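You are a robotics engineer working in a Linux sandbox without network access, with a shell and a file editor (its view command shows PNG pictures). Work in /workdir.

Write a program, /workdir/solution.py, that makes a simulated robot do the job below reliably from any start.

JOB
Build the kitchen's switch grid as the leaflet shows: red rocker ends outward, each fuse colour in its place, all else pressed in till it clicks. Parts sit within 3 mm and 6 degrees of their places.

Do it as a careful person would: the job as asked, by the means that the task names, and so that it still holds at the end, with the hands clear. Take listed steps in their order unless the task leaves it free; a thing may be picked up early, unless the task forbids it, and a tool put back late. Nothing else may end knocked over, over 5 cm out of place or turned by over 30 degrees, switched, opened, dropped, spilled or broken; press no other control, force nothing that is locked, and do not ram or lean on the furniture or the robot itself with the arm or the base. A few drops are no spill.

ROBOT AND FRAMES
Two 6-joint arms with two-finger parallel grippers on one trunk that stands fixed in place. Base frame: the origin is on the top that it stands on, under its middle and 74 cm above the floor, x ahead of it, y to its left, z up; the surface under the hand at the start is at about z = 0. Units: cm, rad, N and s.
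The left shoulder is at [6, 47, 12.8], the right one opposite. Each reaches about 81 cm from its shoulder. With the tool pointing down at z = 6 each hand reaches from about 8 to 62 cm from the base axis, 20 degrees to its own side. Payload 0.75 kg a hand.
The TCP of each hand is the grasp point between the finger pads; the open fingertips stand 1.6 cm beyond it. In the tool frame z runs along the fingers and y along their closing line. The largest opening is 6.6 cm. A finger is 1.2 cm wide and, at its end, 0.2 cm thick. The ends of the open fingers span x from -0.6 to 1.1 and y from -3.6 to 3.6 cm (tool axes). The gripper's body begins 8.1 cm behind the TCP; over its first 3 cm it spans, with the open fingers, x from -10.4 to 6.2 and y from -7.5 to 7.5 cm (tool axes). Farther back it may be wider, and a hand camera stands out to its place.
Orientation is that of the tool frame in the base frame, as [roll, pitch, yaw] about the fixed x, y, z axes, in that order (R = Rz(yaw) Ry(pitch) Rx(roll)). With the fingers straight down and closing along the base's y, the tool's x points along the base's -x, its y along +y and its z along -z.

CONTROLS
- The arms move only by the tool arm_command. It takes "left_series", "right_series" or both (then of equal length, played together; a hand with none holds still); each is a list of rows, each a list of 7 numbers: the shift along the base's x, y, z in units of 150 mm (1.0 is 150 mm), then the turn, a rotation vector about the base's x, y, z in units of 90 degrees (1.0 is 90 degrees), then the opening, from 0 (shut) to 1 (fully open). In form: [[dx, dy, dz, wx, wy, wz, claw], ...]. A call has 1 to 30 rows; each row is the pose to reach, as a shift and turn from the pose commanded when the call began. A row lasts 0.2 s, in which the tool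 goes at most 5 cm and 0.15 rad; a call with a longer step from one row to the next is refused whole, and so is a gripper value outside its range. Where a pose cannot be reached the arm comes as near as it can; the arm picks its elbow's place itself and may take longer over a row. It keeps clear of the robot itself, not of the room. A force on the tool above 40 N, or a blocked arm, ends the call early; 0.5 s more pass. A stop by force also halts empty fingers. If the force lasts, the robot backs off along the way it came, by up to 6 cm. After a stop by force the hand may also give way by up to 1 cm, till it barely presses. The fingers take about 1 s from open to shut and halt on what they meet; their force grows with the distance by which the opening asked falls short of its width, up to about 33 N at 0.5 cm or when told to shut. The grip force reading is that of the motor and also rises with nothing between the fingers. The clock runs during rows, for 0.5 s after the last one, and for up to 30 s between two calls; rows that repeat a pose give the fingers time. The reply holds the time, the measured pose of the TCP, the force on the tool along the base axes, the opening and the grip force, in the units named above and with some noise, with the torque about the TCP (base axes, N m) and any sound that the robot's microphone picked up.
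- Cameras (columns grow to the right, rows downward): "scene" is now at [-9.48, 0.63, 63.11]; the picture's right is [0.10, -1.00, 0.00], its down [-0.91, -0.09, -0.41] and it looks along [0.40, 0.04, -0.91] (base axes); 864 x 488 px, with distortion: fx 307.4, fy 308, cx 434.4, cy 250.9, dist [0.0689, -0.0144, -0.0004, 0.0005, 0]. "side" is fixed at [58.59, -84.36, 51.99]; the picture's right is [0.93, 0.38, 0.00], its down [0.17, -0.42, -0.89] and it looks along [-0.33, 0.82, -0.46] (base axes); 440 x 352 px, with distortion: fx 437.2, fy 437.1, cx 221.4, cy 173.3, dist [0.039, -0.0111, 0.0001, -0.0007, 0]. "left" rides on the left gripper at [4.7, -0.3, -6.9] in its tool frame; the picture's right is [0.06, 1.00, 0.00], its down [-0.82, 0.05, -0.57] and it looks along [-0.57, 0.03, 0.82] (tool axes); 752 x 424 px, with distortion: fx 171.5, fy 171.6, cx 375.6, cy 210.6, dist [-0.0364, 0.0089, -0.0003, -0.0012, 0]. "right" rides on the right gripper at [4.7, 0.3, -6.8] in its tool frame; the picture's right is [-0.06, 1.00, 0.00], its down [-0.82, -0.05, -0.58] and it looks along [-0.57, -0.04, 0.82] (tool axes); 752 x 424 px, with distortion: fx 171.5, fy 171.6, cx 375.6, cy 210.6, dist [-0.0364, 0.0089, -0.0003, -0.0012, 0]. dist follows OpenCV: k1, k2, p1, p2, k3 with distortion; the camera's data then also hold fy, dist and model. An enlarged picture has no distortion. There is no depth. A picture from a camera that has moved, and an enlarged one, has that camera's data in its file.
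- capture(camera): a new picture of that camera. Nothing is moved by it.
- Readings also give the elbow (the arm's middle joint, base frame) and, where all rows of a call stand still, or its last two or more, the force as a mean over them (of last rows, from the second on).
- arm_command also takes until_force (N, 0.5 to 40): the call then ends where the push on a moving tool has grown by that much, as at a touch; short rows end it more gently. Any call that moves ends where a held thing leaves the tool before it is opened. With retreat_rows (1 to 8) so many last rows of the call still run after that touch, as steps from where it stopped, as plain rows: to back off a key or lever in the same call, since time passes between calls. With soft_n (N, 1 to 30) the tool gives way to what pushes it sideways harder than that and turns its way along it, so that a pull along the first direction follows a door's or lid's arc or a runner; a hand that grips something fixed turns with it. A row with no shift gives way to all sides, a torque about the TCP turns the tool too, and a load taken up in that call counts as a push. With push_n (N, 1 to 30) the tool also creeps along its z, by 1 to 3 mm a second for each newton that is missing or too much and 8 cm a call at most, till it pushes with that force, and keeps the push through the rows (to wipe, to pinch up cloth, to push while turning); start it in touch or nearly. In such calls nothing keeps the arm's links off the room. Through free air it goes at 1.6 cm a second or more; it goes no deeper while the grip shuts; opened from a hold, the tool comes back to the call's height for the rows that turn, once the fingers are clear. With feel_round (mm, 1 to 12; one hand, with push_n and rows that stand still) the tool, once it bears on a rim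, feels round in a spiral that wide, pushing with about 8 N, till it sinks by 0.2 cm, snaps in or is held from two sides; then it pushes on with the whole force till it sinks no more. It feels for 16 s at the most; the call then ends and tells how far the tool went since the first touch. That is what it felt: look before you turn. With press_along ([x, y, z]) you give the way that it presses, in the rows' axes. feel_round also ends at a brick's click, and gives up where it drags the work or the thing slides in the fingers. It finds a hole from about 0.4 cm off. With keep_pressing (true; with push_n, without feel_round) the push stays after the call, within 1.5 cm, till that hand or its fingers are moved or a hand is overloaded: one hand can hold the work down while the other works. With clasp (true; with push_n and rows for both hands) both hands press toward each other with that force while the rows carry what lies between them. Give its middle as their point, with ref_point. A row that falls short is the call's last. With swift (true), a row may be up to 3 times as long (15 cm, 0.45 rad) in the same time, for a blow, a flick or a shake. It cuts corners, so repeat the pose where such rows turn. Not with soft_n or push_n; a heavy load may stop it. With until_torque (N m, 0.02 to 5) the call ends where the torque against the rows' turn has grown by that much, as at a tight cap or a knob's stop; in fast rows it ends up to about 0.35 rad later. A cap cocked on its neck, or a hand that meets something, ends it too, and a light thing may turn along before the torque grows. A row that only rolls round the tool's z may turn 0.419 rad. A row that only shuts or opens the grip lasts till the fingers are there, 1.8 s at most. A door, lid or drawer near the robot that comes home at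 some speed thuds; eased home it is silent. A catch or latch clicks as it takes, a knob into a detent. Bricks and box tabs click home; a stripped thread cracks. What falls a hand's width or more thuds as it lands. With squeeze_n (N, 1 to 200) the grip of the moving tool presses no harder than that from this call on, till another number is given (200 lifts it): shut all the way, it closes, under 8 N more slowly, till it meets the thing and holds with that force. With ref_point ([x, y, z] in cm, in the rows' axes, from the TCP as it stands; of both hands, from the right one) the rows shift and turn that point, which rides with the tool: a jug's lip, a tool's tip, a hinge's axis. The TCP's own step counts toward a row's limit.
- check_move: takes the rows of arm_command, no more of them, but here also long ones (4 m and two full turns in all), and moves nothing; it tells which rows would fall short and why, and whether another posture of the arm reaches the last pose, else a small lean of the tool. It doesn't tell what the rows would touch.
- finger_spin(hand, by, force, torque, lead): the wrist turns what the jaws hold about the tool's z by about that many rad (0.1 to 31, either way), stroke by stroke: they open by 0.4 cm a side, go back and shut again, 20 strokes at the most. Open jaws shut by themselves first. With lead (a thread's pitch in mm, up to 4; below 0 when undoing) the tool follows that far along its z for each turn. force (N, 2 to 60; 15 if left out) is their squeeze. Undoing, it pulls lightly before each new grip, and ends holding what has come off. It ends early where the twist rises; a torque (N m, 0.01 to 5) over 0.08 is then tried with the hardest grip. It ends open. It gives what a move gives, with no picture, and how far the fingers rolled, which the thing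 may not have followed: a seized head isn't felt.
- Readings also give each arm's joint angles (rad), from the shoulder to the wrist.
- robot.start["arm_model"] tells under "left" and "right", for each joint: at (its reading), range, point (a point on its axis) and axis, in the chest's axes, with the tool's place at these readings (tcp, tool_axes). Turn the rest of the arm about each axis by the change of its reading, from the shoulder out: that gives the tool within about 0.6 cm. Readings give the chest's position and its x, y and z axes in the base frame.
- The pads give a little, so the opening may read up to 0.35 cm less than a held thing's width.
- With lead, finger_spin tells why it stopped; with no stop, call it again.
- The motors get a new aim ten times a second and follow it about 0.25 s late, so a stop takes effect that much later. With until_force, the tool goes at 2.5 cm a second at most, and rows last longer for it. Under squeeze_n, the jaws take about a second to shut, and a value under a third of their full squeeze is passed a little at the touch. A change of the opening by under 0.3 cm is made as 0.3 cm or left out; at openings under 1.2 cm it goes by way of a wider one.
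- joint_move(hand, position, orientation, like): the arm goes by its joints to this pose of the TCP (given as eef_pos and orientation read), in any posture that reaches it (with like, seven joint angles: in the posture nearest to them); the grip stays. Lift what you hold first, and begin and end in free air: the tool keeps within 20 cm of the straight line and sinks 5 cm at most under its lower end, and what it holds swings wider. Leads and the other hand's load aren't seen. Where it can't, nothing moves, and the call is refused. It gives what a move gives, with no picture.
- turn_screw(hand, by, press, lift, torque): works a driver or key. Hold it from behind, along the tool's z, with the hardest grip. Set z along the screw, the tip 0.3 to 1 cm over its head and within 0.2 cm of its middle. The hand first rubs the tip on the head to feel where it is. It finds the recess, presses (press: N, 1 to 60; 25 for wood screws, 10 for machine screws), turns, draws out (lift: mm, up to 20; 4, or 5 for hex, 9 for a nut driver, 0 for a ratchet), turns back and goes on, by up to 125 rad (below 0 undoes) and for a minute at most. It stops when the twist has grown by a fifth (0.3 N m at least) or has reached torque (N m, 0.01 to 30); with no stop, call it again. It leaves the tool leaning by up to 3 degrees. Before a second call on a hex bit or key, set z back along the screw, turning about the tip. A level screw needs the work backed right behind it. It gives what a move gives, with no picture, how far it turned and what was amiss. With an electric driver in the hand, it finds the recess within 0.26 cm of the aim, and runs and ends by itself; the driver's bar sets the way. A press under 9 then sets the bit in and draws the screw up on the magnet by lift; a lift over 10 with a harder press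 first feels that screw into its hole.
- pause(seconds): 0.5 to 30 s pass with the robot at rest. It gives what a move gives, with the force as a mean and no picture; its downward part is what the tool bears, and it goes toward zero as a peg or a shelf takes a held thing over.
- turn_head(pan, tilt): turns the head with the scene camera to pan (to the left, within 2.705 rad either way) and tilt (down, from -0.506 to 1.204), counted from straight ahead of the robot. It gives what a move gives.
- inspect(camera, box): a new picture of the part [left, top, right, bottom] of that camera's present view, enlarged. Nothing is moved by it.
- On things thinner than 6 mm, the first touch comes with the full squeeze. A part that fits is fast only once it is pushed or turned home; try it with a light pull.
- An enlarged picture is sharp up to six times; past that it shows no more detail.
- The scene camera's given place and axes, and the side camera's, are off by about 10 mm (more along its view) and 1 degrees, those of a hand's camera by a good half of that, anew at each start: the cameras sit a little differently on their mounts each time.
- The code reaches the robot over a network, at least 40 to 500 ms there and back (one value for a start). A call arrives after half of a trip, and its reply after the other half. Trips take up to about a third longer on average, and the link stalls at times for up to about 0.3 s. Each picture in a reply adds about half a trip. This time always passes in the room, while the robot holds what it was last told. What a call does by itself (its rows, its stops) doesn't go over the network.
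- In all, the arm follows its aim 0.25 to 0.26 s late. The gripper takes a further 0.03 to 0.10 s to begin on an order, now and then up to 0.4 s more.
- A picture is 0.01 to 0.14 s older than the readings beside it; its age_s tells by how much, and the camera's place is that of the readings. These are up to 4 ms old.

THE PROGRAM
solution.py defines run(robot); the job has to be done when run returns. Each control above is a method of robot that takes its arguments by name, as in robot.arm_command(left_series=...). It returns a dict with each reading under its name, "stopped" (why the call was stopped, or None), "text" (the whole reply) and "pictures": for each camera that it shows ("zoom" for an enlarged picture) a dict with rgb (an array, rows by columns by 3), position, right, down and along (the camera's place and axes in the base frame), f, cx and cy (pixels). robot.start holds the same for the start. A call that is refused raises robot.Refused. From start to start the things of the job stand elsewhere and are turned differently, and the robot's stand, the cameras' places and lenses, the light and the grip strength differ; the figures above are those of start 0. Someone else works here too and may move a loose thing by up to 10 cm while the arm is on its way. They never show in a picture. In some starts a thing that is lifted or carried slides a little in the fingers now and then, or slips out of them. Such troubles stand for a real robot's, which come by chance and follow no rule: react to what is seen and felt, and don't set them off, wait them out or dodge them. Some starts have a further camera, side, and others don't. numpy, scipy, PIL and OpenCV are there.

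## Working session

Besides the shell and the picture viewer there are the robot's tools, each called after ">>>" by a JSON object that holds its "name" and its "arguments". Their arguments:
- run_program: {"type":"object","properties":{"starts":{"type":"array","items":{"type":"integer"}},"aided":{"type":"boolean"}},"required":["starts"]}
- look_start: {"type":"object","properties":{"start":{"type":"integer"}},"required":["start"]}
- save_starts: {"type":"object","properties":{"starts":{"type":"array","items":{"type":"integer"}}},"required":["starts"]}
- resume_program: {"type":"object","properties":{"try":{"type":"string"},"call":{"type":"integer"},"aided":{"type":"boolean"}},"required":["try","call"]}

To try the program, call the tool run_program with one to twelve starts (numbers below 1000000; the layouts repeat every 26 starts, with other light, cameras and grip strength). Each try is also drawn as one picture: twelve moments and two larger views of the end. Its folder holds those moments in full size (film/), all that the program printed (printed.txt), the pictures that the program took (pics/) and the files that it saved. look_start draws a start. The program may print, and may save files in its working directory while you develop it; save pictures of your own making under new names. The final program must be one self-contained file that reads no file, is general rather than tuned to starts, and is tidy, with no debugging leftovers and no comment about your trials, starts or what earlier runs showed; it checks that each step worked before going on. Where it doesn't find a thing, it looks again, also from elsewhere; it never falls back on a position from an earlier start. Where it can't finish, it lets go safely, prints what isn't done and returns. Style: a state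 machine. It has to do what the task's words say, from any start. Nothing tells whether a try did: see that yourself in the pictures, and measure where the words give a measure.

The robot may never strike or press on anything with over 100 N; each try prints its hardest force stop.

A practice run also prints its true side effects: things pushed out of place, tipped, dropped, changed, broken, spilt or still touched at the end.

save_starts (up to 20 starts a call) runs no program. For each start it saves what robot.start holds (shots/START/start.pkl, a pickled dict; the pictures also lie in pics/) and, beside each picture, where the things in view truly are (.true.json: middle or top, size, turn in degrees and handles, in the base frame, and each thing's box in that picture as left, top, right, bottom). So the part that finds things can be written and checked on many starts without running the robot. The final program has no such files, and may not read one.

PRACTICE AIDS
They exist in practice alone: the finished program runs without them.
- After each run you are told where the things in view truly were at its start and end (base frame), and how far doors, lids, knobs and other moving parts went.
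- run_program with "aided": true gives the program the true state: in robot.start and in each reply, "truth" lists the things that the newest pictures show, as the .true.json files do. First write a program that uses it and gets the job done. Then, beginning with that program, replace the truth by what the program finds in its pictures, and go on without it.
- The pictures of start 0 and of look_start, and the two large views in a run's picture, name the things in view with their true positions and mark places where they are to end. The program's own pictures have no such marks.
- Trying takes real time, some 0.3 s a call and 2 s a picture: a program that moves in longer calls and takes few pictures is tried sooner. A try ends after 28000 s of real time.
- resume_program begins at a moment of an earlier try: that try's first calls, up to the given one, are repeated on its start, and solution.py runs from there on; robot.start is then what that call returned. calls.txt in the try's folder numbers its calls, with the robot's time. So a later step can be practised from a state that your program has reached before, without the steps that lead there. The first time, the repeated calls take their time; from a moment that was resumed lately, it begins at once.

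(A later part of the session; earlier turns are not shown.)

```bash
cd /workdir && cat src/g_world.py
```

```text
# ---------------------------------------------------------------- what is known about the table

class Relief:
    """The height of everything over the table, on a fine grid."""

    STEP, CORNER, SIZE = 0.125, np.array([-20.0, -80.0]), (800, 1280)

    def __init__(self, placed, under=0):
        self.heights = np.zeros(self.SIZE, np.float32)
        solids = [apply(T, solid.corners) for shape, T in placed for solid in shape.solids]
        for corners in sorted(solids, key=lambda c: c[:, 2].max()):
            cells = ((corners[:, :2] - self.CORNER) / self.STEP * 16).astype(np.int32)[:, ::-1].copy()
            cv2.fillConvexPoly(self.heights, cv2.convexHull(cells), float(corners[:, 2].max()), shift=4)
        self.heights = np.maximum(self.heights, under)
        self.grown = {0: self.heights}

    def at(self, points, margin=0):
        """The greatest height within a margin of the points, or for a negative margin the least."""
        if margin not in self.grown:
            width = 2 * int(round(abs(margin) / self.STEP)) + 1
            kernel = cv2.getStructuringElement(cv2.MORPH_ELLIPSE if width < 16 else cv2.MORPH_RECT, (width, width))
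            self.grown[margin] = (cv2.dilate if margin > 0 else cv2.erode)(self.heights, kernel)
        cells = np.clip(((points[..., :2] - self.CORNER) / self.STEP + 0.5).astype(int), 0, np.array(self.SIZE) - 1)
        return self.grown[margin][cells[..., 0], cells[..., 1]]


def rested(thing, eye, relief):
    """The thing slid along the line of sight till it touches what is under it."""
    sight = unit(thing.middle - eye)
    shifts = np.arange(-5, 5, 0.05)[:, None] * sight
    points = apply(thing.T, thing.shape.corners) + shifts[:, None]
    free = np.flatnonzero((points[..., 2] >= relief.at(points, -0.3)).all(1))
    return shifted(thing.T, shifts[free[-1] if len(free) else 0])


def resting_grommet(view, point, others, relief):
    """A grommet's outline hardly shows its lean, so each way in which it could rest there is tried."""
    flat = relief.at(point, 1.6) == relief.at(point, -1.6)
    leans = np.radians((48, 62, 90) if flat else (20, 42, 62, 80, 100, 130, 160))
    stances = [np.eye(3), rot(EX * np.pi), *(rot(EZ * k * np.pi / 7) @ rot(EY * angle) for angle in leans for k in range(14))]
    sightings = []
    for k, R in enumerate(stances):
        T = rested(Thing('grommet', pose(point - R @ SHAPES['grommet'].middle, R)), view.T[:3, 3], relief)
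        give = 0.003 if k < 2 else 0.04 if flat else 0.1
        sightings.append(Sighting(view, 'grommet', T, others, 0.5, (0.6, 0.6, 0.01 if flat else 0.08, give, give, 0.15)))
    return max(sightings, key=lambda s: s.cover.gain + 0.03 * s.fit.support * s.fit.count + 0.15 * (lean(s.T) < 0.05))


def alike(thing, T):
    """Of the poses in which a thing looks the same, the one that is turned most like T."""
    if thing.kind == 'grommet' and 0.15 < lean(thing.T) < 3.0:
        T = pose(R=np.array([np.cross(side := unit(np.cross(EZ, thing.T[:3, 2])), thing.T[:3, 2]), side, thing.T[:3, 2]]).T)
    ways = {'switch': 1, 'grommet': 180}.get(thing.kind, 2)
    return max((thing.T @ turn(EZ, 2 * np.pi * k / ways) for k in range(ways)), key=lambda U: (U[:3, :3] * T[:3, :3]).sum())


class World:
    """The things on the table, in the frame of the levelled scene camera."""

    # Height, middle of the search, and the turns that look different from afar.
    LARGE = {'housing': (0, (30, 0), (0, 90)), 'switch board': (0, (32, 27), (-106, -73)),
             'fuse board': (0, (32, -25), (-106, -73)), 'frame': (2.9, (36, 27), (0, 90)), 'plate': (2.7, (36, -25), (0, 90))}
    TILES = list(itertools.product((17.0, 41.0), (-34.0, 0.0, 34.0)))

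    def __init__(self, robot, arms):
        self.robot, self.whole = robot, robot.start['pictures']['scene']
        self.cast = colour_cast(self.whole['rgb'])
        self.large, self.loose, self.steps = {}, [], leaflet()
        self.camera = self.barred = self.backdrop = None
        self.robot_parts = [(ARM_BASE, pose((*arm.chain.shoulder[:2], 0))) for arm in arms] + [(MAST, np.eye(4))]

    @property
    def housing(self):
        return self.large['housing']

    def seated(self):
        return [Thing(seat.kind, self.housing.T @ seat.poses[0]) for step in self.steps for seat in step if seat.filled]

    def landmarks(self):
        return [*self.large.values(), *self.seated()]

    def remove(self, thing):
        self.loose = [other for other in self.loose if other is not thing]
        self.large = {kind: other for kind, other in self.large.items() if other is not thing}

    def add(self, thing):
        if thing.kind in self.LARGE:
            self.large[thing.kind] = thing
        else:
            self.loose.append(thing)

    def relief(self, without=None):
        things = [thing for thing in [*self.landmarks(), *self.loose] if thing is not without]
        return Relief(things + self.robot_parts, self.backdrop)

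    def scene_view(self, point=None, f=1150):
        direction = EZ if point is None else apply(inv(self.camera), point)
        picture = enlarge(self.robot, 'scene', self.whole, direction, f)
        if self.camera is None:
            self.camera = camera_pose(picture)
        return View(picture, self.camera, self.cast)

    def find_large(self, view, kind, others=()):
        """The best fit of a large thing near its usual place, turned the way that its key or windows show."""
        height, middle, turns = self.LARGE[kind]
        shape, fits = SHAPES[kind], []
        for guess in find_level_thing(view, [(shape, np.eye(4))], height, np.radians(np.arange(*turns, 4)), np.array(middle), 17)[:2]:
            for quarter in range(1 if 'board' in kind else 4):
                T = guess @ turn(EZ, quarter * np.pi / 2)
                spread = (2, 2, 0.3 if self.large else 2, 0.02, 0.02, 0.1)
                fit = Fit(view, [(shape, T)], T, others, (12, 8, 5, 3, 2, 2), spread, 600)
                cover = Cover(view, Thing(kind, fit.T), others, 110)
                fits.append((fit.support + 0.3 * (cover.share(GOLD) + cover.share(HOLE)), fit))
        return max(fits, key=lambda entry: entry[0])[1]

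    def level_camera(self, sightings):
        """Corrects the scene camera so that the large things, given as (thing, fit) pairs, lie level at their heights."""
        pivot = pose((30, 0, 0))
        information, pull = np.diag([1e6, 1e6, 0.3, 3e3, 3e3, 1e6]), np.zeros(6)
        for thing, fit in sightings:
            flat = level(*fit.T[:2, 3], self.LARGE[thing.kind][0], heading(fit.T))
            weight = np.linalg.inv(np.linalg.inv(fit.information + np.eye(6) * 1e-3)[2:5, 2:5] + np.diag([0.04, 0.003, 0.003]) ** 2)
            H = np.block([[np.eye(3), np.cross(np.eye(3), fit.T[:3, 3] - pivot[:3, 3]).T], [np.zeros((3, 3)), np.eye(3)]])[2:5]
            information, pull = information + H.T @ weight @ H, pull + H.T @ weight @ offset(flat, fit.T)[2:5]
        correction = nudged(pivot, np.linalg.solve(information, pull)) @ inv(pivot)
        self.camera = correction @ self.camera
        for thing, fit in sightings:
            thing.T = correction @ fit.T

    def lay_flat(self, view, thing):
        T = level(*thing.T[:2, 3], self.LARGE[thing.kind][0], heading(thing.T))
        others = [other for other in self.landmarks() if other is not thing]
        fit = Fit(view, [(thing.shape, T)], T, others, (6, 4, 2, 2), (1, 1, 0.002, 1e-4, 1e-4, 0.1))
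        thing.T = fit.T
        return fit.support

    def map_table(self):
        """Finds the boards, housing, frame and plate, and levels the scene camera by them."""
        view = self.scene_view(f=640)
        self.large = {}
        for kind in self.LARGE:
            view.T = self.camera
            fit = self.find_large(view, kind, self.landmarks())
            if fit.support < 0.15:
                raise Trouble(f'the {kind} is not to be seen')
            self.large[kind] = Thing(kind, fit.T)
            if kind == 'housing':
                self.level_camera([(self.housing, fit)])
        groups = [('switch board', 'frame'), ('housing',), ('fuse board', 'plate')]
        views = [self.scene_view(self.large[group[0]].middle + (2, 0, 0), 1250) for group in groups]
        pairs = [(view, self.large[kind]) for view, group in zip(views, groups) for kind in group]
        for reaches in ((10, 6, 3, 2), (3, 2)):
            sightings = []
            for view, thing in pairs:
                view.T = self.camera
                others = [other for other in self.landmarks() if other is not thing]
                sightings.append((thing, Fit(view, [thing], thing.T, others, reaches, (1, 1, 1, 0.02, 0.02, 0.05))))
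            self.level_camera(sightings)
        for view, thing in pairs:
            view.T = self.camera
            support = self.lay_flat(view, thing)
            print(thing.kind, thing.T[:3, 3].round(2), np.degrees(heading(thing.T)).round(1), round(support, 2))  # dev

    def follow(self, kind):
        """Finds a large thing again, with all that is in it, near where it was."""
        thing = self.large[kind]
        body = [thing, *(self.seated() if kind == 'housing' else [])]
        own = [(part.shape, inv(thing.T) @ part.T) for part in body]
        others = [other for other in self.large.values() if other is not thing]
        view = self.scene_view(thing.middle, 1100)

        def fitted(T):
            return Fit(view, [(shape, T @ U) for shape, U in own], T, others, (12, 8, 5, 3, 2, 2), (2, 2, 0.002, 1e-4, 1e-4, 0.1), 700)

        fit = fitted(level(*thing.T[:2, 3], self.LARGE[kind][0], heading(thing.T)))
        if fit.support < 0.35:
            yaws = heading(thing.T) + np.radians(np.arange(-40, 41, 5))
            guesses = find_level_thing(view, own, self.LARGE[kind][0], yaws, thing.T[:2, 3], 13)
            fit = max([fit, *map(fitted, guesses[:3])], key=lambda f: f.support)
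        print('  follow', kind, offset(fit.T, thing.T).round(2), round(fit.support, 2))  # dev
        if fit.support > 0.25:
            thing.T = fit.T
        return fit.support > 0.25

    def map_surroundings(self):
        """Bars what is not table top, and takes what is barred behind the boards as rising steeply."""
        view = self.scene_view(f=400)
        cells = np.stack(np.meshgrid(*(np.arange(n // 4) for n in Relief.SIZE), [0], indexing='ij'), -1)[:, :, 0]
        points = cells * 4 * Relief.STEP + (*Relief.CORNER, 0)
        pixels = view.pixels(points)
        tones = view.tones(view.colours(pixels))
        table = (cv2.blur(np.maximum(likeness(tones, MAT), likeness(tones, WOOD)), (3, 3)) > 0.4) & view.shows(pixels)
        table |= cv2.remap(view.covered(self.landmarks()), pixels.astype(np.float32), None, cv2.INTER_NEAREST) > 0
        count, labels = cv2.connectedComponents(table.astype(np.uint8))
        table = labels == 1 + np.bincount(labels.ravel(), minlength=count)[1:].argmax()
        barred = cv2.morphologyEx((~table).astype(np.uint8), cv2.MORPH_OPEN, cv2.getStructuringElement(cv2.MORPH_ELLIPSE, (17, 17)))
        depth = cv2.distanceTransform(barred, cv2.DIST_L2, 3) * 4 * Relief.STEP
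        behind = barred * (points[..., 0] > 40) * (points[..., 1] > -24) * np.clip(2 * depth, 9, 30)
        self.barred, self.backdrop = (np.kron(grid, np.ones((4, 4))).astype(np.float32) for grid in (barred, behind))

    def parts_in(self, view, middle, half, families, others=()):
        """Sightings of small parts within a rectangle of the table, each set down on what is under it."""
        axes = [np.arange(m - h, m + h, 0.33) for m, h in zip(middle, half)]
        points = np.stack(np.meshgrid(*axes, [0.0]), -1).reshape(-1, 3)
        points = points[Relief(self.robot_parts, self.barred).at(points, 0.5) == 0]
        relief = Relief(self.landmarks())
        points[:, 2] = relief.at(points) + 1.3
        sightings = find_parts(view, families, points, [*self.landmarks(), *others])
        for sighting in sightings:
            sighting.T = rested(sighting, view.T[:3, 3], relief)
        sightings = [resting_grommet(view, s.middle, [*self.landmarks(), *others], relief) if s.kind == 'grommet' else s
                     for s in distinct(sightings)]
        for sighting in sightings:
            sighting.T = alike(sighting, sighting.T)
        return sightings

    def survey(self):
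        """Finds all loose parts anew."""
        sightings = []
        for middle in self.TILES:
            sightings += self.parts_in(self.scene_view((*middle, 1), 1350), middle, (13, 18), FAMILIES)
        self.loose = distinct(sightings)
        for s in self.loose:  # dev
            print('  %-10s' % s.kind, s.middle.round(1), 'tilt %3d q%.2f sup%.2f' % (np.degrees(lean(s.T)), s.quality, s.fit.support))  # dev

    def examine(self, view, part, hand):
        """Corrects a part's pose, and its kind, from a close view; tells whether it is there."""
        others = [*hand, *(thing for thing in [*self.landmarks(), *self.loose] if thing is not part)]
        if part.kind in self.LARGE:
            fit = Fit(view, [part], part.T, others, (10, 6, 3, 2), (0.5, 0.5, 0.1, 0.01, 0.01, 0.05))
            part.T = fit.T
            return fit.support > 0.2
        family = family_of(part.kind)
        sightings = [Sighting(view, part.kind, part.T, others)]
        if family == 'module':
            sightings = module_variants(view, sightings[0], others)
        points = part.middle + np.array(list(itertools.product(*[np.arange(-2, 2.1, 0.33)] * 2, [0])))
        known = max(sightings, key=lambda s: s.score)
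        best = max([known, *find_parts(view, [family], points, others, 1, 6)], key=lambda s: s.score)
        best = known if known.score > 0.95 * best.score else best
        if family == 'grommet':
            best = resting_grommet(view, best.middle, others, Relief(self.landmarks()))
        print('    examine', best.kind, 'q%.2f sup%.2f tilt %d' % (best.quality, best.fit.support, np.degrees(lean(best.T))), best is known, (offset(best.T, part.T) * (10, 10, 10, 57, 57, 57)).round(1))  # dev
        dev_picture(view, [best], others, 'examine')  # dev
        if best.plausible:
            part.kind, part.T = best.kind, alike(best, part.T)
        return best.plausible

    def orient(self, arm, view):
        """Improves an arm's calibration from the landmarks in its camera's view."""
        view.T = arm.calibration.tip(view.q) @ arm.mount
        doubt = arm.calibration.doubt(view.q, view.T[:3, 3]) + np.diag([0.05, 0.05, 0.05, 0.002, 0.002, 0.002]) ** 2
        blur = view.f * (np.trace(doubt[3:, 3:]) ** 0.5 + np.trace(doubt[:3, :3]) ** 0.5 / view.T[2, 3])
        reach, told = int(np.clip(blur, 6, 24)), view.T
        chance, best = np.random.default_rng(0), None
        for attempt in range(16 if blur > 24 else 3):
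            view.T = nudged(told, chance.multivariate_normal(np.zeros(6), doubt) * (attempt > 0))
            others = [*self.loose, *((shape, view.T @ inv(arm.tip @ arm.mount) @ T) for shape, T in arm.in_view())]
            fit = Fit(view, self.landmarks(), view.T, others, (reach, reach * 2 // 3, reach // 3 + 2, 3, 2, 2), np.linalg.inv(9 * doubt), 500)
            if best is None or fit.support > best[0].support:
                best = fit, view.T @ inv(fit.T) @ view.T
            if fit.support > 0.4:
                break
        fit, seen = best
        good = fit.support > 0.25 and fit.count > 80
        print('    orient', arm.hand, 'blur %d tries %d sup %.2f n %d' % (blur, attempt, fit.support, fit.count), (offset(seen, told) * (10, 10, 10, 1e3, 1e3, 1e3)).round(1))  # dev
        if good:
            arm.calibration.learn(view.q, arm.mount, seen, fit.information)
        view.T = arm.calibration.tip(view.q) @ arm.mount
        return good


def distinct(sightings):
    """The good sightings, without those that lie where a better one does."""
    kept = []
    for sighting in sorted(sightings, key=lambda s: -s.score):
        room = [(sighting.shape.radius + other.shape.radius) * 0.4
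                - np.linalg.norm(np.cross(sighting.middle - other.middle, unit(other.middle - other.eye))) for other in kept]
        if sighting.plausible and max(room, default=-1) < 0:
            kept.append(sighting)
    return kept
```

```bash
cd /workdir && cat src/h_plan.py
```

```text
# ---------------------------------------------------------------- planning

DOWN = np.diag([-1.0, 1.0, -1.0])
HOVER = 2.8     # how far behind a grip the hand stops to look


class Grip:
    """The pose of the finger tips in a part's frame; seats tells whether the part can be put in like this."""

    def __init__(self, T, width, room, cost, seats):
        self.T, self.width, self.opening, self.cost, self.seats = T, width, min(width + room, 6.6), cost, seats


def fan(middle, line, width, room, widest, cost=0.0, depths=()):
    """Grips about one closing line: the y axis turned by a rotation vector. Without depths the tips stay over the middle, and the grips can seat the part."""
    grips = []
    for slant, flip in itertools.product(np.radians(np.arange(-widest, widest + 1, 7)), (0, np.pi)):
        R = rot(line) @ rot(EY * slant) @ DOWN @ rot(EZ * flip)
        if not depths:
            grips.append(Grip(pose(middle + R[:, 2] * (0.3, 0.3, 0) + EZ * 0.5 * abs(np.sin(slant)), R),
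                              width, room, cost + 2.5 * slant ** 2 + abs(slant), True))
        grips += [Grip(pose(middle + depth * R[:, 2], R), width, room, cost + 2 * (depths[0] - depth), False) for depth in depths]
    return grips


@functools.lru_cache(maxsize=None)
def grips_for(kind):
    along, across, upright = 0 * EZ, EZ * np.pi / 2, EX * np.pi / 2
    if kind in ('switch', 'holder'):
        bezel, height = (3.4, 3.8) if kind == 'switch' else (2.55, 3.58)
        return (fan((0, 0, 0.38), along, bezel, 1.3, 35) + fan((0, 0, 0.12), along, 4.6, 1.3, 140, 0, (0.75, 0.4))
                + fan((0, 0, 0.75), along, bezel, 1.2, 63, 0.6, (0.25,)) + fan((0, 0, 0.12), across, 2.5, 1.3, 140, 0.5, (0.75,))
                + fan((0, 0, height / 2 - 2.4), upright, height, 1.3, 182, 0.5, (0.6, 0.2)))
    if kind in FUSES:
        return (fan((0, 0, 0.17), along, 2.0, 1.2, 35) + fan((0, 0, 0.17), across, 1.4, 1.1, 21, 0.4)
                + fan((0, 0, 0.45), along, 2.0, 1.2, 140, 0, (0.45, 0.3, 0.15)) + fan((0, 0, 0.45), across, 1.4, 1.2, 140, 0.3, (0.55, 0.3))
                + fan((0, 0, -0.9), upright, 3.6, 1.2, 182, 0.8, (0.35,)))
    if kind == 'grommet':
        lines = np.outer(np.arange(8) * np.pi / 8, EZ)
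        return ([grip for line in lines for grip in fan((0, 0, 0.3), line, 2.6, 1.2, 14) + fan((0, 0, 0.45), line, 2.6, 1.2, 182, 0, (0.5, 0.25, 0.05))]
                + fan((0, 0, 0.15), upright, 1.5, 1.3, 182, 0.5, (0.5,)))
    if kind == 'frame':
        places = [((x, 0), along, 2.1) for x in COLUMNS]
        places += [((x, y), across, 3.3) for x in COLUMNS[1:3] for y in (-4.0, -2.2, 2.2, 4.0)]
        return [grip for place, line, width in places for grip in fan((*place, -0.72), line, width, 1.3, 28, 0.15 * np.hypot(*place))]
    places = [((x, 2.3), across, 3.36) for x in COLUMNS[1:3]] + [((x, 2.3), across, 2.08) for x in (-6.36, 6.36)]
    places += [((x, 6.13), along, 2.54) for x in COLUMNS]
    return [grip for place, line, width in places for grip in fan((*place, -0.4), line, width, 1.2, 28, 0.15 * np.hypot(*place))]


@functools.lru_cache(maxsize=None)
def finger_points(opening):
    points = []
    for side, back in itertools.product((-1, 1), (0, 0.35, 0.7, 1.2, 1.8, 2.6, 3.8, 5.2, 6.6)):
        xs = np.linspace(-0.5 - 0.372 * back, 0.5 + 0.19 * back + 0.5 * (back > 6), 3)
        points += [(x, side * (opening / 2 + y), -back) for x in xs for y in (0.107 * back, min(0.17 + 0.473 * back, 2.9))]
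    return np.array(points)


# Points on the gripper's rail, its two cameras and the wrist, in the tip frame.
BODY = np.array([(x, y, -back) for x, backs, width in (
    (2.5, (9.2, 12.5), 7.7), (-2.5, (9.2, 12.5), 7.7), (4.9, (8.5,), 1), (6.0, (9.8,), 1), (-4.2, (9.8,), 2.4), (-7.3, (11.5,), 2.4),
    (-10.7, (10.6,), 2.4), (-11.6, (14.5,), 2.4), (4, (15, 18, 22), 3.5), (-4, (18, 22), 3.5))
    for back in backs for y in np.linspace(-width, width, 2 + int(width / 1.6))])
BARE = Relief([])


def headroom(relief, tips, points, margin):
    """For each tip pose: the least height of some points of the hand over what lies within a margin of them."""
    placed = points @ np.swapaxes(tips[..., :3, :3], -1, -2) + tips[..., None, :3, 3]
    return (placed[..., 2] - relief.at(placed, margin)).min(-1)


def awkwardness(arm, relief, tips, opening, lift, daring=0.0):
    """A cost for each tip pose: infinite where the hand cannot be there or that much higher."""
    cost = np.full(len(tips), np.inf)
    k = np.flatnonzero(arm.can_reach(tips) & arm.can_reach(raised(tips, lift)) & (tips[:, 2, 2] < -0.42))
    k = k[headroom(relief, tips[k], BODY, 1.5 - daring) > 0.9 - daring]
    k = k[headroom(relief, tips[k], finger_points(opening), 0.125 - daring / 4) > 0.02 - daring / 4]
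    good = tips[k]
    cost[k] = (0.8 * (headroom(relief, good, finger_points(opening), 0.5) < 0)
               + 0.6 * np.clip(2.5 - headroom(relief, good, BODY, 2.0), 0, 2)
               + 0.4 * ~arm.can_reach(raised(good, lift), 0.08) + 0.3 * ~arm.can_reach(raised(good, lift), 0.2)
               + 0.03 * arm.calibration.rough_angles(good)[:, 5] ** 2 + 0.5 * (1 + good[:, 2, 2]) + np.abs(good[:, 2, 1]))
    return cost


class Plan:
    """An arm takes a part with a grip, and brings it to a seat or else sets it down; goal is the part's pose there."""

    def __init__(self, cost, arm, part, grip, goal, seat=None):
        self.cost, self.arm, self.part, self.grip, self.goal, self.seat = cost, arm, part, grip, goal, seat


class Planner:
    """Finds the easiest way to get a part into its seat, or nearer to that."""

    def __init__(self, world, arms, part, daring=0.0, holding=None):
        """holding is the plan by which the part has been taken already, if it has."""
        self.world, self.arms, self.part, self.daring = world, arms, part, daring
        self.relief, self.grips = world.relief(part), grips_for(part.kind)
        self.picking = {arm: self.costs(arm, self.grips, part.T, True) if holding is None else
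                        np.array([0 if arm is holding.arm and grip is holding.grip else np.inf for grip in self.grips]) for arm in arms}

    def costs(self, arm, grips, T, picking):
        """The cost of each grip on the part at this pose, as it is taken there or let go."""
        cost = np.zeros(len(grips))
        for opening in {grip.opening for grip in grips}:
            k = [k for k, grip in enumerate(grips) if grip.opening == opening]
            tips = T @ np.array([grips[j].T for j in k])
            cost[k] = awkwardness(arm, self.relief, tips, opening if picking else grips[k[0]].width + 0.5, 4.0, self.daring)
            if picking:
                cost[k] += np.where(headroom(self.relief, backed(tips, HOVER), BODY, 0.5) > 0.3, 0, np.inf)
                cost[k] += np.where(headroom(self.relief, backed(tips, HOVER / 2), finger_points(opening), 0) > 0, 0, np.inf)
        return cost

    def seatings(self, arm, seat):
        """Each way for an arm to hold the part in a seat, as (cost, number of the grip, the part's pose)."""
        numbers = [k for k, grip in enumerate(self.grips) if grip.seats]
        short = seat.depth + 0.3 if seat.kind == 'plate' else 0.05
        return [(cost + self.grips[k].cost, k, T) for T in self.world.housing.T @ seat.poses
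                for k, cost in zip(numbers, self.costs(arm, [self.grips[k] for k in numbers], raised(T, short), False)) if cost < np.inf]

    def direct(self, seats):
        plans = [Plan(cost + self.picking[arm][k], arm, self.part, self.grips[k], T, seat)
                 for arm in self.arms if self.picking[arm].min() < np.inf
                 for seat in seats for cost, k, T in self.seatings(arm, seat) if self.picking[arm][k] < np.inf]
        return min(plans, key=lambda plan: plan.cost, default=None)

    def spots(self):
        """Level, roomy places on the table, with a cost for each."""
        points = np.array(list(itertools.product(np.arange(9, 46, 2.0), np.arange(-42, 43, 2.0), [0.0])))
        points[:, 2] = self.relief.at(points)
        room = 2.8 if family_of(self.part.kind) == 'module' else 2.0
        flat = (self.relief.at(points, room) - self.relief.at(points, -room) < 0.05) & (points[:, 2] < BOARD_TOP + 0.05)
        flat &= (self.relief.at(points, room + 1.0) < points[:, 2] + 1.3) & (Relief([], self.world.barred).at(points, 4) == 0)
        points = points[flat]
        crowded = self.relief.at(points, room + 3) > points[:, 2] + 1.3
        return points, 0.5 * crowded + 0.01 * np.linalg.norm(points - self.part.middle, axis=1)

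    def setting_down(self, stance, takers, slant):
        """The easiest way to put the part elsewhere in a stance (its pose on a level top at the origin),
        such that one of the takers can then grip it at about this slant from its top."""
        points, spot_cost = self.spots()
        places = poses(points[:, None], spin(2, np.arange(18) * np.pi / 9)).reshape(-1, 4, 4) @ stance
        ahead = np.arccos(np.clip(stance[2, 2], -1, 1)) - slant
        ready = sorted((grip for grip in self.grips if abs(grip.T[1, 1]) > 0.99 and grip.seats == (slant == 0)),
                       key=lambda grip: grip.cost / 9 + abs(np.arccos(-grip.T[2, 2]) - slant) + abs(np.arccos(-(stance @ grip.T)[2, 2]) - ahead))
        later = [awkwardness(arm, self.relief, places @ grip.T, grip.opening, 5.0, self.daring) for arm in takers for grip in ready[:2]]
        place_cost = np.repeat(spot_cost, 18) + np.min(later, 0)
        places, place_cost = places[place_cost < np.inf], place_cost[place_cost < np.inf]
        options = [(grip.cost + grip.seats + cost + 0.5 * (1 + (stance @ grip.T)[2, 2]), arm, grip) for arm in self.arms
                   for grip, cost in zip(self.grips, self.picking[arm])
                   if cost < np.inf and abs((stance @ grip.T)[2, 1]) < 0.1
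                   and headroom(BARE, stance @ grip.T, BODY, 0) > 0.9 - self.daring
                   and headroom(BARE, stance @ grip.T, finger_points(grip.opening), 0) > 0.05]
        best = None
        for cost, arm, grip in sorted(options, key=lambda option: option[0])[:16]:
            if len(places) and (best is None or cost < best.cost):
                total = cost + awkwardness(arm, self.relief, places @ grip.T, grip.opening, 5.0, self.daring) + place_cost
                if total.min() < (np.inf if best is None else best.cost):
                    best = Plan(total.min(), arm, self.part, grip, places[total.argmin()])
        return best

    def detour(self, seats):
        """Stands the part up where an arm that reaches a seat can take it, or else lays it on its side in the open."""
        ease = {arm: min((way[0] for seat in seats for way in self.seatings(arm, seat)), default=np.inf) for arm in self.arms}
        takers = [arm for arm in self.arms if ease[arm] <= min(ease.values()) + 0.8]
        plan = self.setting_down(pose((0, 0, -self.part.shape.low[2])), takers, 0)
        if plan is None:
            stances = [pose((0, 0, self.part.shape.high[0]), rot(EY * way * np.pi / 2)) for way in (-1, 1)]
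            plans = [self.setting_down(stance, self.arms, 0.98) for stance in stances]
            plan = min(filter(None, plans), key=lambda plan: plan.cost, default=None)
            if plan:
                plan.cost += 3
        return plan

    def best(self, seats):
        plan = self.direct(seats)
        if self.part.kind not in World.LARGE and (plan is None or plan.cost > 3):
            detour = self.detour(seats)
            if detour and (plan is None or detour.cost + 3 < plan.cost):
                detour.cost += 3
                return detour
        return plan


def way_to(arm, relief, goal):
    """Tip poses that lead from where the arm is to the goal, high enough over everything."""
    start, points = arm.tip, np.vstack([finger_points(round(arm.width, 1))[::4], BODY])
    if arm.held:
        points = np.vstack([points, apply(arm.held.T, arm.held.shape.corners)])
    q = arm.calibration.rough_angles(np.array([start, goal]))
    shares = np.linspace(0, 1, 25)[:, None]
    turned = np.array([arm.calibration.tip(angles)[:3, :3] for angles in q[0] + shares * (q[1] - q[0])])
    line = poses((start[:3, 3] + shares * (goal[:3, 3] - start[:3, 3])) * (1, 1, 0), turned)
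    height = 1.8 - headroom(relief, line, points, 2.0).min()
    corners = [raised(T, height - T[2, 3]) for T in (start, goal) if T[2, 3] < height]
    for T in corners:
        for _ in range(12):
            if not arm.can_reach(T):
                T[:2, 3] += unit(arm.chain.shoulder[:2] - T[:2, 3])
    return [*corners, goal]
```

```bash
cd /workdir && cat src/i_job.py; cat dev/lib.py; cat dev/exp1.py; cat dev/s4.py; cat solution.py
```

```text
# ---------------------------------------------------------------- the job

def pointing_down(x, y, z, yaw=0.0, slant=0.0):
    return pose((x, y, z), rot(EZ * yaw) @ rot(EY * slant) @ DOWN)


class Job:
    """A state machine: each state is a method that does one step, checks it and returns the next state."""

    def __init__(self, robot):
        self.robot = robot
        self.arms = [Arm(robot, hand) for hand in ('left', 'right')]
        self.world = World(robot, self.arms)
        self.plan = None

    # ------------------------------------------------------------ helpers

    @property
    def arm(self):
        return self.plan.arm

    def open_seats(self):
        """The empty seats of the first step that is not finished."""
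        steps = ([seat for seat in step if not seat.filled] for step in self.world.steps)
        return next(filter(None, steps), [])

    def travel(self, arm, goal, opening=None):
        for other in self.arms:
            if other is not arm:
                self.park(other)
        way = way_to(arm, self.world.relief(), goal)
        if opening is not None:
            arm.claw = min(opening / arm.FULL_OPENING, 1.0)
        arm.move(*way, pace=arm.FAST)

    def park(self, arm):
        rest = pointing_down(24, 45 * arm.side, 24)
        if gap(arm.tip, rest)[0] > 4:
            arm.move(*(way_to(arm, self.world.relief(), rest) if self.world.large else [rest]), pace=arm.FAST)

    def look(self, arm, point, zoom=1.8):
        view = arm.look(apply(inv(arm.tip), point), zoom)
        self.world.orient(arm, view)
        return view

    def check_hold(self, view):
        """Measures how the part sits in the fingers."""
        arm, held = self.arm, self.arm.held
        if arm.width < self.plan.grip.width - 1.0:
            arm.held = None
            raise Trouble(f'the {held.kind} has slipped out')
        others = [arm.in_view()[0], *self.world.landmarks(), *self.world.loose]
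        T, eye = arm.tip @ held.T, view.T[:3, 3]
        reach = int(np.clip(0.5 * view.f / np.linalg.norm(T[:3, 3] - eye), 6, 20))
        fit = Fit(view, [(held.shape, T)], T, others, (reach, reach // 2, 4, 2, 2), (0.3, 0.3, 0.3, 0.1, 0.1, 0.1))
        print('    hold sup %.2f n %d' % (fit.support, fit.count), (offset(inv(arm.tip) @ fit.T, held.T) * (10, 10, 10, 57, 57, 57)).round(1))  # dev
        dev_picture(view, [(held.shape, fit.T), *self.world.landmarks()], others[:1], 'hold')  # dev
        if fit.support > 0.2:
            held.T = inv(arm.tip) @ fit.T
        return fit.support > 0.2

    def sight_housing(self, view):
        """The housing's pose as this view shows it."""
        world = self.world
        others = [*self.arm.in_view(), *world.loose]
        fit = Fit(view, [world.housing, *world.seated()], world.housing.T, others, (8, 5, 3, 2), (0.3, 0.3, 0.05, 0.004, 0.004, 0.02))
        print('    housing sup %.2f n %d' % (fit.support, fit.count), (offset(fit.T, world.housing.T) * (10, 10, 10, 57, 57, 57)).round(1))  # dev
        if fit.support < 0.22:
            raise Trouble('the housing is not where it was')
        return fit.T

    # ------------------------------------------------------------ states

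    def begin(self):
        for arm in self.arms:
            self.park(arm)
        self.robot.turn_head(pan=0, tilt=1.0)
        self.world.map_table()
        self.world.map_surroundings()
        self.world.survey()
        return self.calibrate

    def calibrate(self):
        for arm in self.arms[::-1]:
            views = []
            for x, y, yaw, slant in ((26, 27, -0.3, 0), (24, 20, -1.8, 0.35), (24, 22, 0.7, -0.45), (21, 14, -0.6, 0)):
                self.travel(arm, pointing_down(x, y * arm.side, 15, yaw * arm.side, slant))
                views.append(arm.look((0, 0, 4), 1.5))
            arm.find_fingers(views)
            for view in views:
                arm.calibration.travelled(1.5)
                self.world.orient(arm, view)
        return self.choose

    def choose(self):
        seats = self.open_seats()
        if not seats:
            return self.finish
        parts = [part for part in [*self.world.loose, *self.world.large.values()] if any(part.kind == seat.kind for seat in seats)]
        for daring in (0.0, 0.5, 1.0):
            plans = [Planner(self.world, self.arms, part, daring).best([s for s in seats if s.kind == part.kind]) for part in parts]
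            self.plan = min(filter(None, plans), key=lambda plan: plan.cost, default=None)
            if self.plan:
                return self.approach
        raise Trouble(f'no {seats[0].kind} can be taken')

    def approach(self):
        """Hovers over the part and takes a close look at it."""
        plan, arm, part = self.plan, self.arm, self.plan.part
        dev_plan(plan)  # dev
        self.travel(arm, backed(part.T @ plan.grip.T, HOVER), plan.grip.opening)
        view = self.look(arm, part.middle)
        before = part.T
        if not self.world.examine(view, part, arm.in_view()):
            raise Trouble(f'the {part.kind} is not where it was')
        distance, angle = gap(part.T, before)
        return self.grasp if distance < 0.7 and angle < 0.2 and plan.grip in grips_for(part.kind) else self.choose

    def grasp(self):
        plan, arm, part = self.plan, self.arm, self.plan.part
        goal = part.T @ plan.grip.T
        arm.move(backed(goal, HOVER - 0.8))
        arm.settle(goal, 0.2)
        arm.move(0.0, hold=1)
        print('    width %.2f of %.2f' % (arm.width, plan.grip.width), (offset(arm.tip, goal) * (10, 10, 10, 57, 57, 57)).round(1))  # dev
        if not -0.6 < arm.width - plan.grip.width < 0.3:
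            arm.move(plan.grip.opening, backed(arm.tip, HOVER), touching=True)
            return self.approach
        self.world.remove(part)
        arm.held = Thing(part.kind, inv(plan.grip.T))
        arm.held.T = shifted(arm.held.T, offset(inv(arm.tip) @ part.T, arm.held.T)[:3] * (1, 0, 1))
        return self.line_up if plan.seat else self.set_down

    def set_down(self):
        plan, arm = self.plan, self.arm
        self.travel(arm, raised(plan.goal, 2.5) @ inv(arm.held.T))
        self.check_hold(self.look(arm, arm.tip[:3, 3], 1.6))
        goal = plan.goal @ inv(arm.held.T)
        arm.settle(raised(goal, 0.5), 0.3, tries=1)
        arm.move(goal, force=-1.5 * EZ, pace=arm.SLOW)
        print('    down', (offset(arm.tip, goal) * (10, 10, 10, 57, 57, 57)).round(1), arm.force)  # dev
        part, arm.held = Thing(arm.held.kind, arm.tip @ arm.held.T), None
        part.T = pose((*part.T[:2, 3], plan.goal[2, 3]), plan.goal[:3, :3])
        arm.move(min(plan.grip.opening + 0.3, 6.6), touching=True)
        arm.move(raised(backed(arm.tip, 2.0), 1.5))
        self.world.add(part)
        return self.choose

    def line_up(self):
        """Brings the part to just over its seat, by sight."""
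        plan, arm, seat = self.plan, self.arm, self.plan.seat
        large = seat.kind in World.LARGE
        hover = raised(plan.goal, seat.depth + (1.0 if seat.kind == 'grommet' else 1.7)) @ inv(arm.held.T)
        if large:
            aside = unit(hover[:3, 1] * (1, 1, 0))
            self.travel(arm, shifted(hover, 11 * aside * np.sign(aside @ (arm.chain.shoulder - hover[:3, 3])) + 0.5 * EZ))
            view = self.look(arm, arm.tip[:3, 3], 1.0)
            plan.goal = seat.nearest(self.sight_housing(view), plan.goal)
            arm.move(raised(plan.goal, seat.depth + 1.7) @ inv(arm.held.T))
        else:
            self.travel(arm, hover)
        for _ in range(4):
            view = self.look(arm, raised(plan.goal, seat.depth)[:3, 3], 1.3 if large or seat.kind == 'grommet' else 1.8)
            self.check_hold(view)
            if not large:
                plan.goal = seat.nearest(self.sight_housing(view), plan.goal)
            over = raised(plan.goal, seat.depth + 0.35)
            print('    over', (offset(arm.tip @ arm.held.T, over) * (10, 10, 10, 57, 57, 57)).round(1))  # dev
            distance, angle = gap(arm.tip @ arm.held.T, over)
            if distance < 0.25 and angle < 0.025:
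                break
            arm.settle(over @ inv(arm.held.T), 0.17)
            if gap(arm.tip @ arm.held.T, over)[0] < 0.2 and distance < 2.0 and not large:
                break
        return self.insert

    def insert(self):
        plan, arm, seat = self.plan, self.arm, self.plan.seat
        goal = plan.goal @ inv(arm.held.T)
        arm.clicked = False
        arm.move(raised(goal, seat.depth - 0.5), pace=arm.SLOW, force=-1.0 * EZ)
        print('    enter', (offset(arm.tip, goal) * (10, 10, 10, 57, 57, 57)).round(1), arm.force)  # dev
        for k in range(4):
            if arm.tip[2, 3] - goal[2, 3] < seat.depth - (0.2 if seat.kind == 'plate' else 0.3):
                break
            sway = 0.25 + 0.15 * k
            ring = [shifted(goal, (sway * np.cos(a), sway * np.sin(a), seat.depth - 0.5)) for a in np.arange(8) * np.pi / 4]
            arm.move(*ring, raised(goal, seat.depth - 0.5), force=-2.0 * EZ)
            print('    wiggle', (offset(arm.tip, goal) * (10, 10, 10, 57, 57, 57)).round(1), arm.force)  # dev
        else:
            if seat.kind != 'plate':
                raise Trouble(f'the {seat.kind} does not go in')
        if seat.kind != 'plate':
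            self.push(goal)
        arm.held = None
        arm.move(arm.width + 0.7, touching=True)
        arm.move(raised(arm.tip, 3.0))
        seat.filled = True
        return self.check_seat if arm.clicked else self.press

    def push(self, goal):
        """Pushes straight down at a pose, harder and harder, till something clicks."""
        arm = self.arm
        for push in (3, 8, 13, 18, 23, 28):
            arm.move(goal, force=-push * EZ, pace=arm.SLOW)
            print('    push', push, (offset(arm.tip, goal) * (10, 10, 10, 57, 57, 57)).round(1), arm.force, arm.width)  # dev
            if arm.clicked or arm.force[2] > 32:
                break
        arm.move(arm.tip, force=0 * EZ)

    def press(self):
        """Presses the part home with the shut fingers."""
        plan, arm = self.plan, self.arm
        point = {'switch': (0, -1.42, BEZEL_TOP), 'holder': (0, 1.08, BEZEL_TOP)}.get(plan.seat.kind, (0, 0, plan.part.shape.high[2]))
        goal = pose(apply(plan.goal, point), arm.tip[:3, :3])
        goal = raised(goal, 0.5 * abs(goal[2, 0]))
        arm.move(0.0)
        arm.settle(raised(goal, 1.2), 0.2)
        dev_picture(self.look(arm, plan.goal[:3, 3]), self.world.landmarks(), arm.in_view(), 'press')  # dev
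        self.push(goal)
        arm.move(raised(arm.tip, 2.5), 4.0)
        return self.check_seat

    def check_seat(self):
        view = self.look(self.arm, self.plan.goal[:3, 3])
        dev_picture(view, self.world.landmarks(), self.arm.in_view(), 'seated')  # dev
        return self.choose

    def recover(self):
        """Takes the hands out of the way and looks at everything again."""
        for arm in self.arms:
            if arm.held and arm.width < self.plan.grip.width - 1.0:
                arm.held = None
            if arm.tip[2, 3] < 12:
                arm.move(raised(arm.tip, 3.5), touching=True)
            self.park(arm)
        for kind in list(self.world.large):
            if 'board' not in kind and not self.world.follow(kind):
                raise Trouble(f'the {kind} is not to be seen')
        self.world.survey()
        return self.replan if any(arm.held for arm in self.arms) else self.choose

    def replan(self):
        """Finds a new way for the part that is in the hand."""
        part = self.plan.part
        seats = [seat for seat in self.open_seats() if seat.kind == part.kind]
        for daring in (0.0, 0.5, 1.0):
            plan = Planner(self.world, self.arms, part, daring, self.plan).best(seats)
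            if plan:
                self.plan = plan
                return self.line_up if plan.seat else self.set_down
        self.plan.goal = part.T
        return self.set_down

    def finish(self):
        for arm in self.arms:
            self.park(arm)
        print('done')
"""loads src/*.py into one namespace for experiments"""
import glob,sys,os,json,pickle,time
sys.path.insert(0,'/workdir/dev')
for _f in sorted(glob.glob('/workdir/src/*.py')):
    exec(compile(open(_f).read(),_f,'exec'),globals())
from mont import mont
def campose(p): return pose(p['position'],Rotation.from_matrix(np.array([p['right'],p['down'],p['along']]).T).as_matrix())
def toolpose(s,h): return pose(s[h+'_eef_pos'],Rotation.from_euler('xyz',s[h+'_orientation']).as_matrix())
def views(run,tags=None):
    d=pickle.load(open(f'/workdir/runs/{run}/log.pkl','rb')); out=[]
    cast={c:colour_cast(p['rgb']) for c,p in d['start']['pictures'].items()}
    for i,l in enumerate(d['log']):
        if l['name']=='inspect' and (tags is None or l['tag'] in tags):
            p=l['reply']['pictures']['zoom']; c=l['args']['camera']; v=View(p,campose(p),cast[c]); v.cam=c; v.tag=l['tag']; v.state=l['state']; v.n=i; v.read=v.T.copy(); out.append(v)
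    return d['start'],out
def truth(n):
    out={}
    for f in glob.glob(f'/workdir/shots/{n}/pics/*.true.json'):
        for t in json.load(open(f))['things']: out[(t['name'],*t['centre'])]=t
    return list(out.values())
def draw(v,placed,others=(),scale=1,crop=None,im=None,col=(255,0,255)):
    if im is None: im=cv2.resize(v.rgb[:,:,::-1],None,fx=scale,fy=scale,interpolation=cv2.INTER_CUBIC)
    if not placed: return im
    uv=(v.pixels(Outline(v,placed,others,5000).points)+0.5)*scale-0.5
    for u in uv: cv2.circle(im,tuple((u*16).astype(int).tolist()),10,col,-1,cv2.LINE_AA,4)
    if crop and len(uv): im=cv2.getRectSubPix(im,crop,tuple(((uv.min(0)+uv.max(0))/2).tolist()))
    return im
def bundle(build,par,vs,free,reaches=(5,3,3,2),prior=0.3):
    """vs: list of [view,T,extra]; build(par,extra)->Shape.  Views sharing the same list object for T share the pose."""
    par=dict(par); p0=dict(par); nf=len(free)
    keys=[]; [keys.append(id(x[1])) for x in vs if id(x[1]) not in keys]
    for reach in reaches:
        M=[]
        for v,Tb,ex in vs:
            T=Tb[0]; S=build(par,ex); o=Outline(v,[(S,T)],(),3000); found,across,worth=o.search(v,np.eye(4),reach); P=apply(inv(T),o.points)
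            raw=lambda Sh: np.array([[s.corners[a],s.corners[b]] for s in Sh.solids for a,b,_,_ in s.edges])
            E=raw(S); L=E[:,1]-E[:,0]; t=(((P[:,None]-E[None,:,0])*L).sum(2)/(L*L).sum(1).clip(1e-9)).clip(0,1)
            e=np.linalg.norm(E[None,:,0]+t[...,None]*L-P[:,None],axis=2).argmin(1); t=t[np.arange(len(P)),e][:,None]; D=[]
            for k in free:
                q=dict(par); q[k]+=1e-3; dE=(raw(build(q,ex))-E)/1e-3; D.append(dE[e,0]*(1-t)+dE[e,1]*t)
            planes=across@v.T[:3,:2].T-((found-v.centre)/v.f*across).sum(1)[:,None]*v.T[:3,2]
            M.append((P,np.array(D).reshape(nf,len(P),3),planes,worth))
        x=np.zeros(nf)
        for it in range(4):
            H=np.eye(nf+6*len(keys))*1e-3; b=np.zeros(len(H)); R=[]; done=set()
            for (v,Tb,ex),(P,D,planes,worth) in zip(vs,M):
                T=Tb[0]; j=keys.index(id(Tb)); W=apply(T,P+np.tensordot(x,D,1)); eye=v.T[:3,3]
                G=planes*(v.f/((W-eye)@v.T[:3,2]))[:,None]; r=-(G*(W-eye)).sum(1)
                J=np.c_[((D@T[:3,:3].T)*G).sum(2).T,G,np.cross(W-T[:3,3],G)]
                w=worth/(1+(r/max(0.6,reach/(1.2+it)))**2)**2
                ix=np.r_[:nf,nf+6*j:nf+6*j+6]; H[np.ix_(ix,ix)]+=J.T@(J*w[:,None]); b[ix]+=J.T@(w*r); R.append(float((worth*np.exp(-r*r/2)).mean()))
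                if len(Tb)>1 and j not in done:
                    done.add(j); s=slice(nf+6*j,nf+6*j+6); I=np.diag(1/np.square(Tb[2])); H[s,s]+=I; b[s]+=I@offset(Tb[1],T)
            H[:nf,:nf]+=np.eye(nf)/prior**2; b[:nf]+=(np.array([p0[k]-par[k] for k in free])-x)/prior**2
            d=np.linalg.solve(H,b); x+=d[:nf]; done=set()
            for v,Tb,ex in vs:
                j=keys.index(id(Tb))
                if j not in done: Tb[0]=nudged(Tb[0],d[nf+6*j:nf+6*j+6]); done.add(j)
        for k,dx in zip(free,x): par[k]+=dx
    sd=np.sqrt(np.diag(np.linalg.inv(H)))[:nf]
    print(' '.join(f'{k}={par[k]:.3f}({s:.3f})' for k,s in zip(free,sd)),'| sup',np.round(R,2)[:24])
    return par
np.set_printoptions(precision=3,suppress=True,linewidth=200)
class Logged:
    """wraps the robot and keeps calls and replies (without the pixels)"""
    def __init__(s,robot): s._r=robot; s.start=robot.start; s.Refused=robot.Refused; s.log=[]; s.t=robot.start.get('time_s',0)
    def __getattr__(s,name):
        def call(**k):
            r=getattr(s._r,name)(**k); q=dict(r); s.t=r.get('time_s',s.t)
            if r.get('pictures'): q['pictures']={c:{**p,'rgb':cv2.imencode('.png',p['rgb'],[cv2.IMWRITE_PNG_COMPRESSION,1])[1]} for c,p in r['pictures'].items()}
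            s.log.append(dict(name=name,args=k,reply=q)); return r
        return call
    def save(s): pickle.dump(dict(start=s.start,log=s.log),open('log.pkl','wb'))
class End(BaseException): pass
class Replay:
    class Refused(Exception): pass
    def __init__(s,run):
        d=pickle.load(open(f'/workdir/runs/{run}/log.pkl','rb')); s.start=d['start']; s.log=d['log']; s.i=0; s.t=0
    def __getattr__(s,name):
        def call(**k):
            if s.i>=len(s.log): raise End('log ends')
            l=s.log[s.i]
            if l['name']!=name: raise End(f'call {s.i}: {name} but log has {l["name"]}')
            s.i+=1; r=dict(l['reply']); s.t=r.get('time_s',s.t)
            if r.get('pictures'): r['pictures']={c:{**p,'rgb':cv2.imdecode(p['rgb'],1)} for c,p in r['pictures'].items()}
            return r
        return call
DEV=dict(n=0,robot=None,pics=True)
def dev_picture(view,placed,others,tag):
    if DEV['pics']:
        DEV['n']+=1; cv2.imwrite('d%03d_%s.jpg'%(getattr(DEV['robot'],'count',DEV['n']),tag),draw(view,placed,others))
def dev_plan(p):
    tip=p.part.T@p.grip.T; end=p.goal@p.grip.T; a=lambda T:np.degrees(np.arccos(-T[2,2]))*np.sign(-T[2,0]+1e-9)
    print('  PLAN',p.arm.hand,p.part.kind,p.part.middle.round(1),'tilt %d'%np.degrees(lean(p.part.T)),'w%.1f slant %d -> %d'%(p.grip.width,a(tip),a(end)),'seat' if p.seat else 'spot',p.goal[:3,3].round(1),'cost %.1f'%p.cost)
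Logged.count=property(lambda s:len(s.log)+s.__dict__.get('base',0))
def checkpoint(job,state,robot):
    hs=[job,job.world,*job.arms]
    for h in hs: h.robot=None
    pickle.dump((job,state.__name__),open('ck%03d.pkl'%robot.count,'wb'))
    for h in hs: h.robot=robot
def restore(path,robot):
    job,name=pickle.load(open(path,'rb'))
    for h in [job,job.world,*job.arms]: h.robot=robot
    if job.plan and hasattr(job.plan.grip,'T'):
        same=[g for g in grips_for(job.plan.part.kind) if np.allclose(g.T,job.plan.grip.T)]
        if same: job.plan.grip=same[0]
    return job,getattr(job,name)
import sys; sys.path.insert(0,'/workdir/dev')
from lib import *
def run(robot):
    robot=DEV['robot']=Logged(robot); cv2.setNumThreads(1)
    try:
        job=Job(robot); state=job.begin; n=0; S=job.world.steps; bad=0
        job.world.steps=[S[0][:1],S[1],S[2][1:3],S[3][1:2],S[4][1:2],S[5]]
        while state and n<70 and robot.t<330 and bad<3:
            print(f'[{robot.count} {robot.t:.0f}s] {state.__name__}'); n+=1
            if state.__name__ in ('choose','line_up'): checkpoint(job,state,robot)
            try: state=state()
            except Trouble as e: print('TROUBLE',e); bad+=1; state=job.recover
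    finally: robot.save(); print(' \n'*900)
from lib import *
import io,contextlib
DEV['pics']=False; cv2.setNumThreads(1)
NAME={'switch module':'switch','fuse holder':'holder','cable grommet':'grommet','fuse carrier':'fuse'}
for run in sys.argv[1:]:
    R=Replay(run); job=Job(R); R.i=3; w=job.world; t0=time.process_time(); n=int(run.split('start')[1])%26
    with contextlib.redirect_stdout(io.StringIO()): w.map_table(); w.map_surroundings(); w.survey()
    tr=truth(n); sh=[t['centre'] for t in tr if 'housing' in t['name']][0]-w.housing.middle; sh[2]=0; tr=[t for t in tr if t['name'] in NAME]; used=set()
    print(run,'%.0fs'%(time.process_time()-t0))
    for s in w.loose:
        k=min(range(len(tr)),key=lambda k:np.linalg.norm(tr[k]['centre']-s.middle-sh)); t=tr[k]; e=s.middle+sh-t['centre']
        if np.linalg.norm(e)<2: used.add(k)
        if np.linalg.norm(e)>0.6 or abs(np.degrees(lean(s.T))-t['tilt'])>10 or NAME[t['name']] not in s.kind:
            print('  %-10s q%.2f sup%.2f spill%.2f tilt %3d'%(s.kind,s.quality,s.fit.support,s.cover.spill,np.degrees(lean(s.T))),s.middle.round(1),'|',NAME[t['name']],t['tilt'],e.round(1))
    print('  missed',[(NAME[t['name']],t['centre'],t['tilt']) for k,t in enumerate(tr) if k not in used])
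import sys; sys.path.insert(0,'/workdir/dev')
from lib import *
def run(robot):
    robot=DEV['robot']=Logged(robot); cv2.setNumThreads(1)
    try:
        job=Job(robot); state=job.begin(); checkpoint(job,state,robot)
    finally: robot.save(); print(' \n'*900)
```

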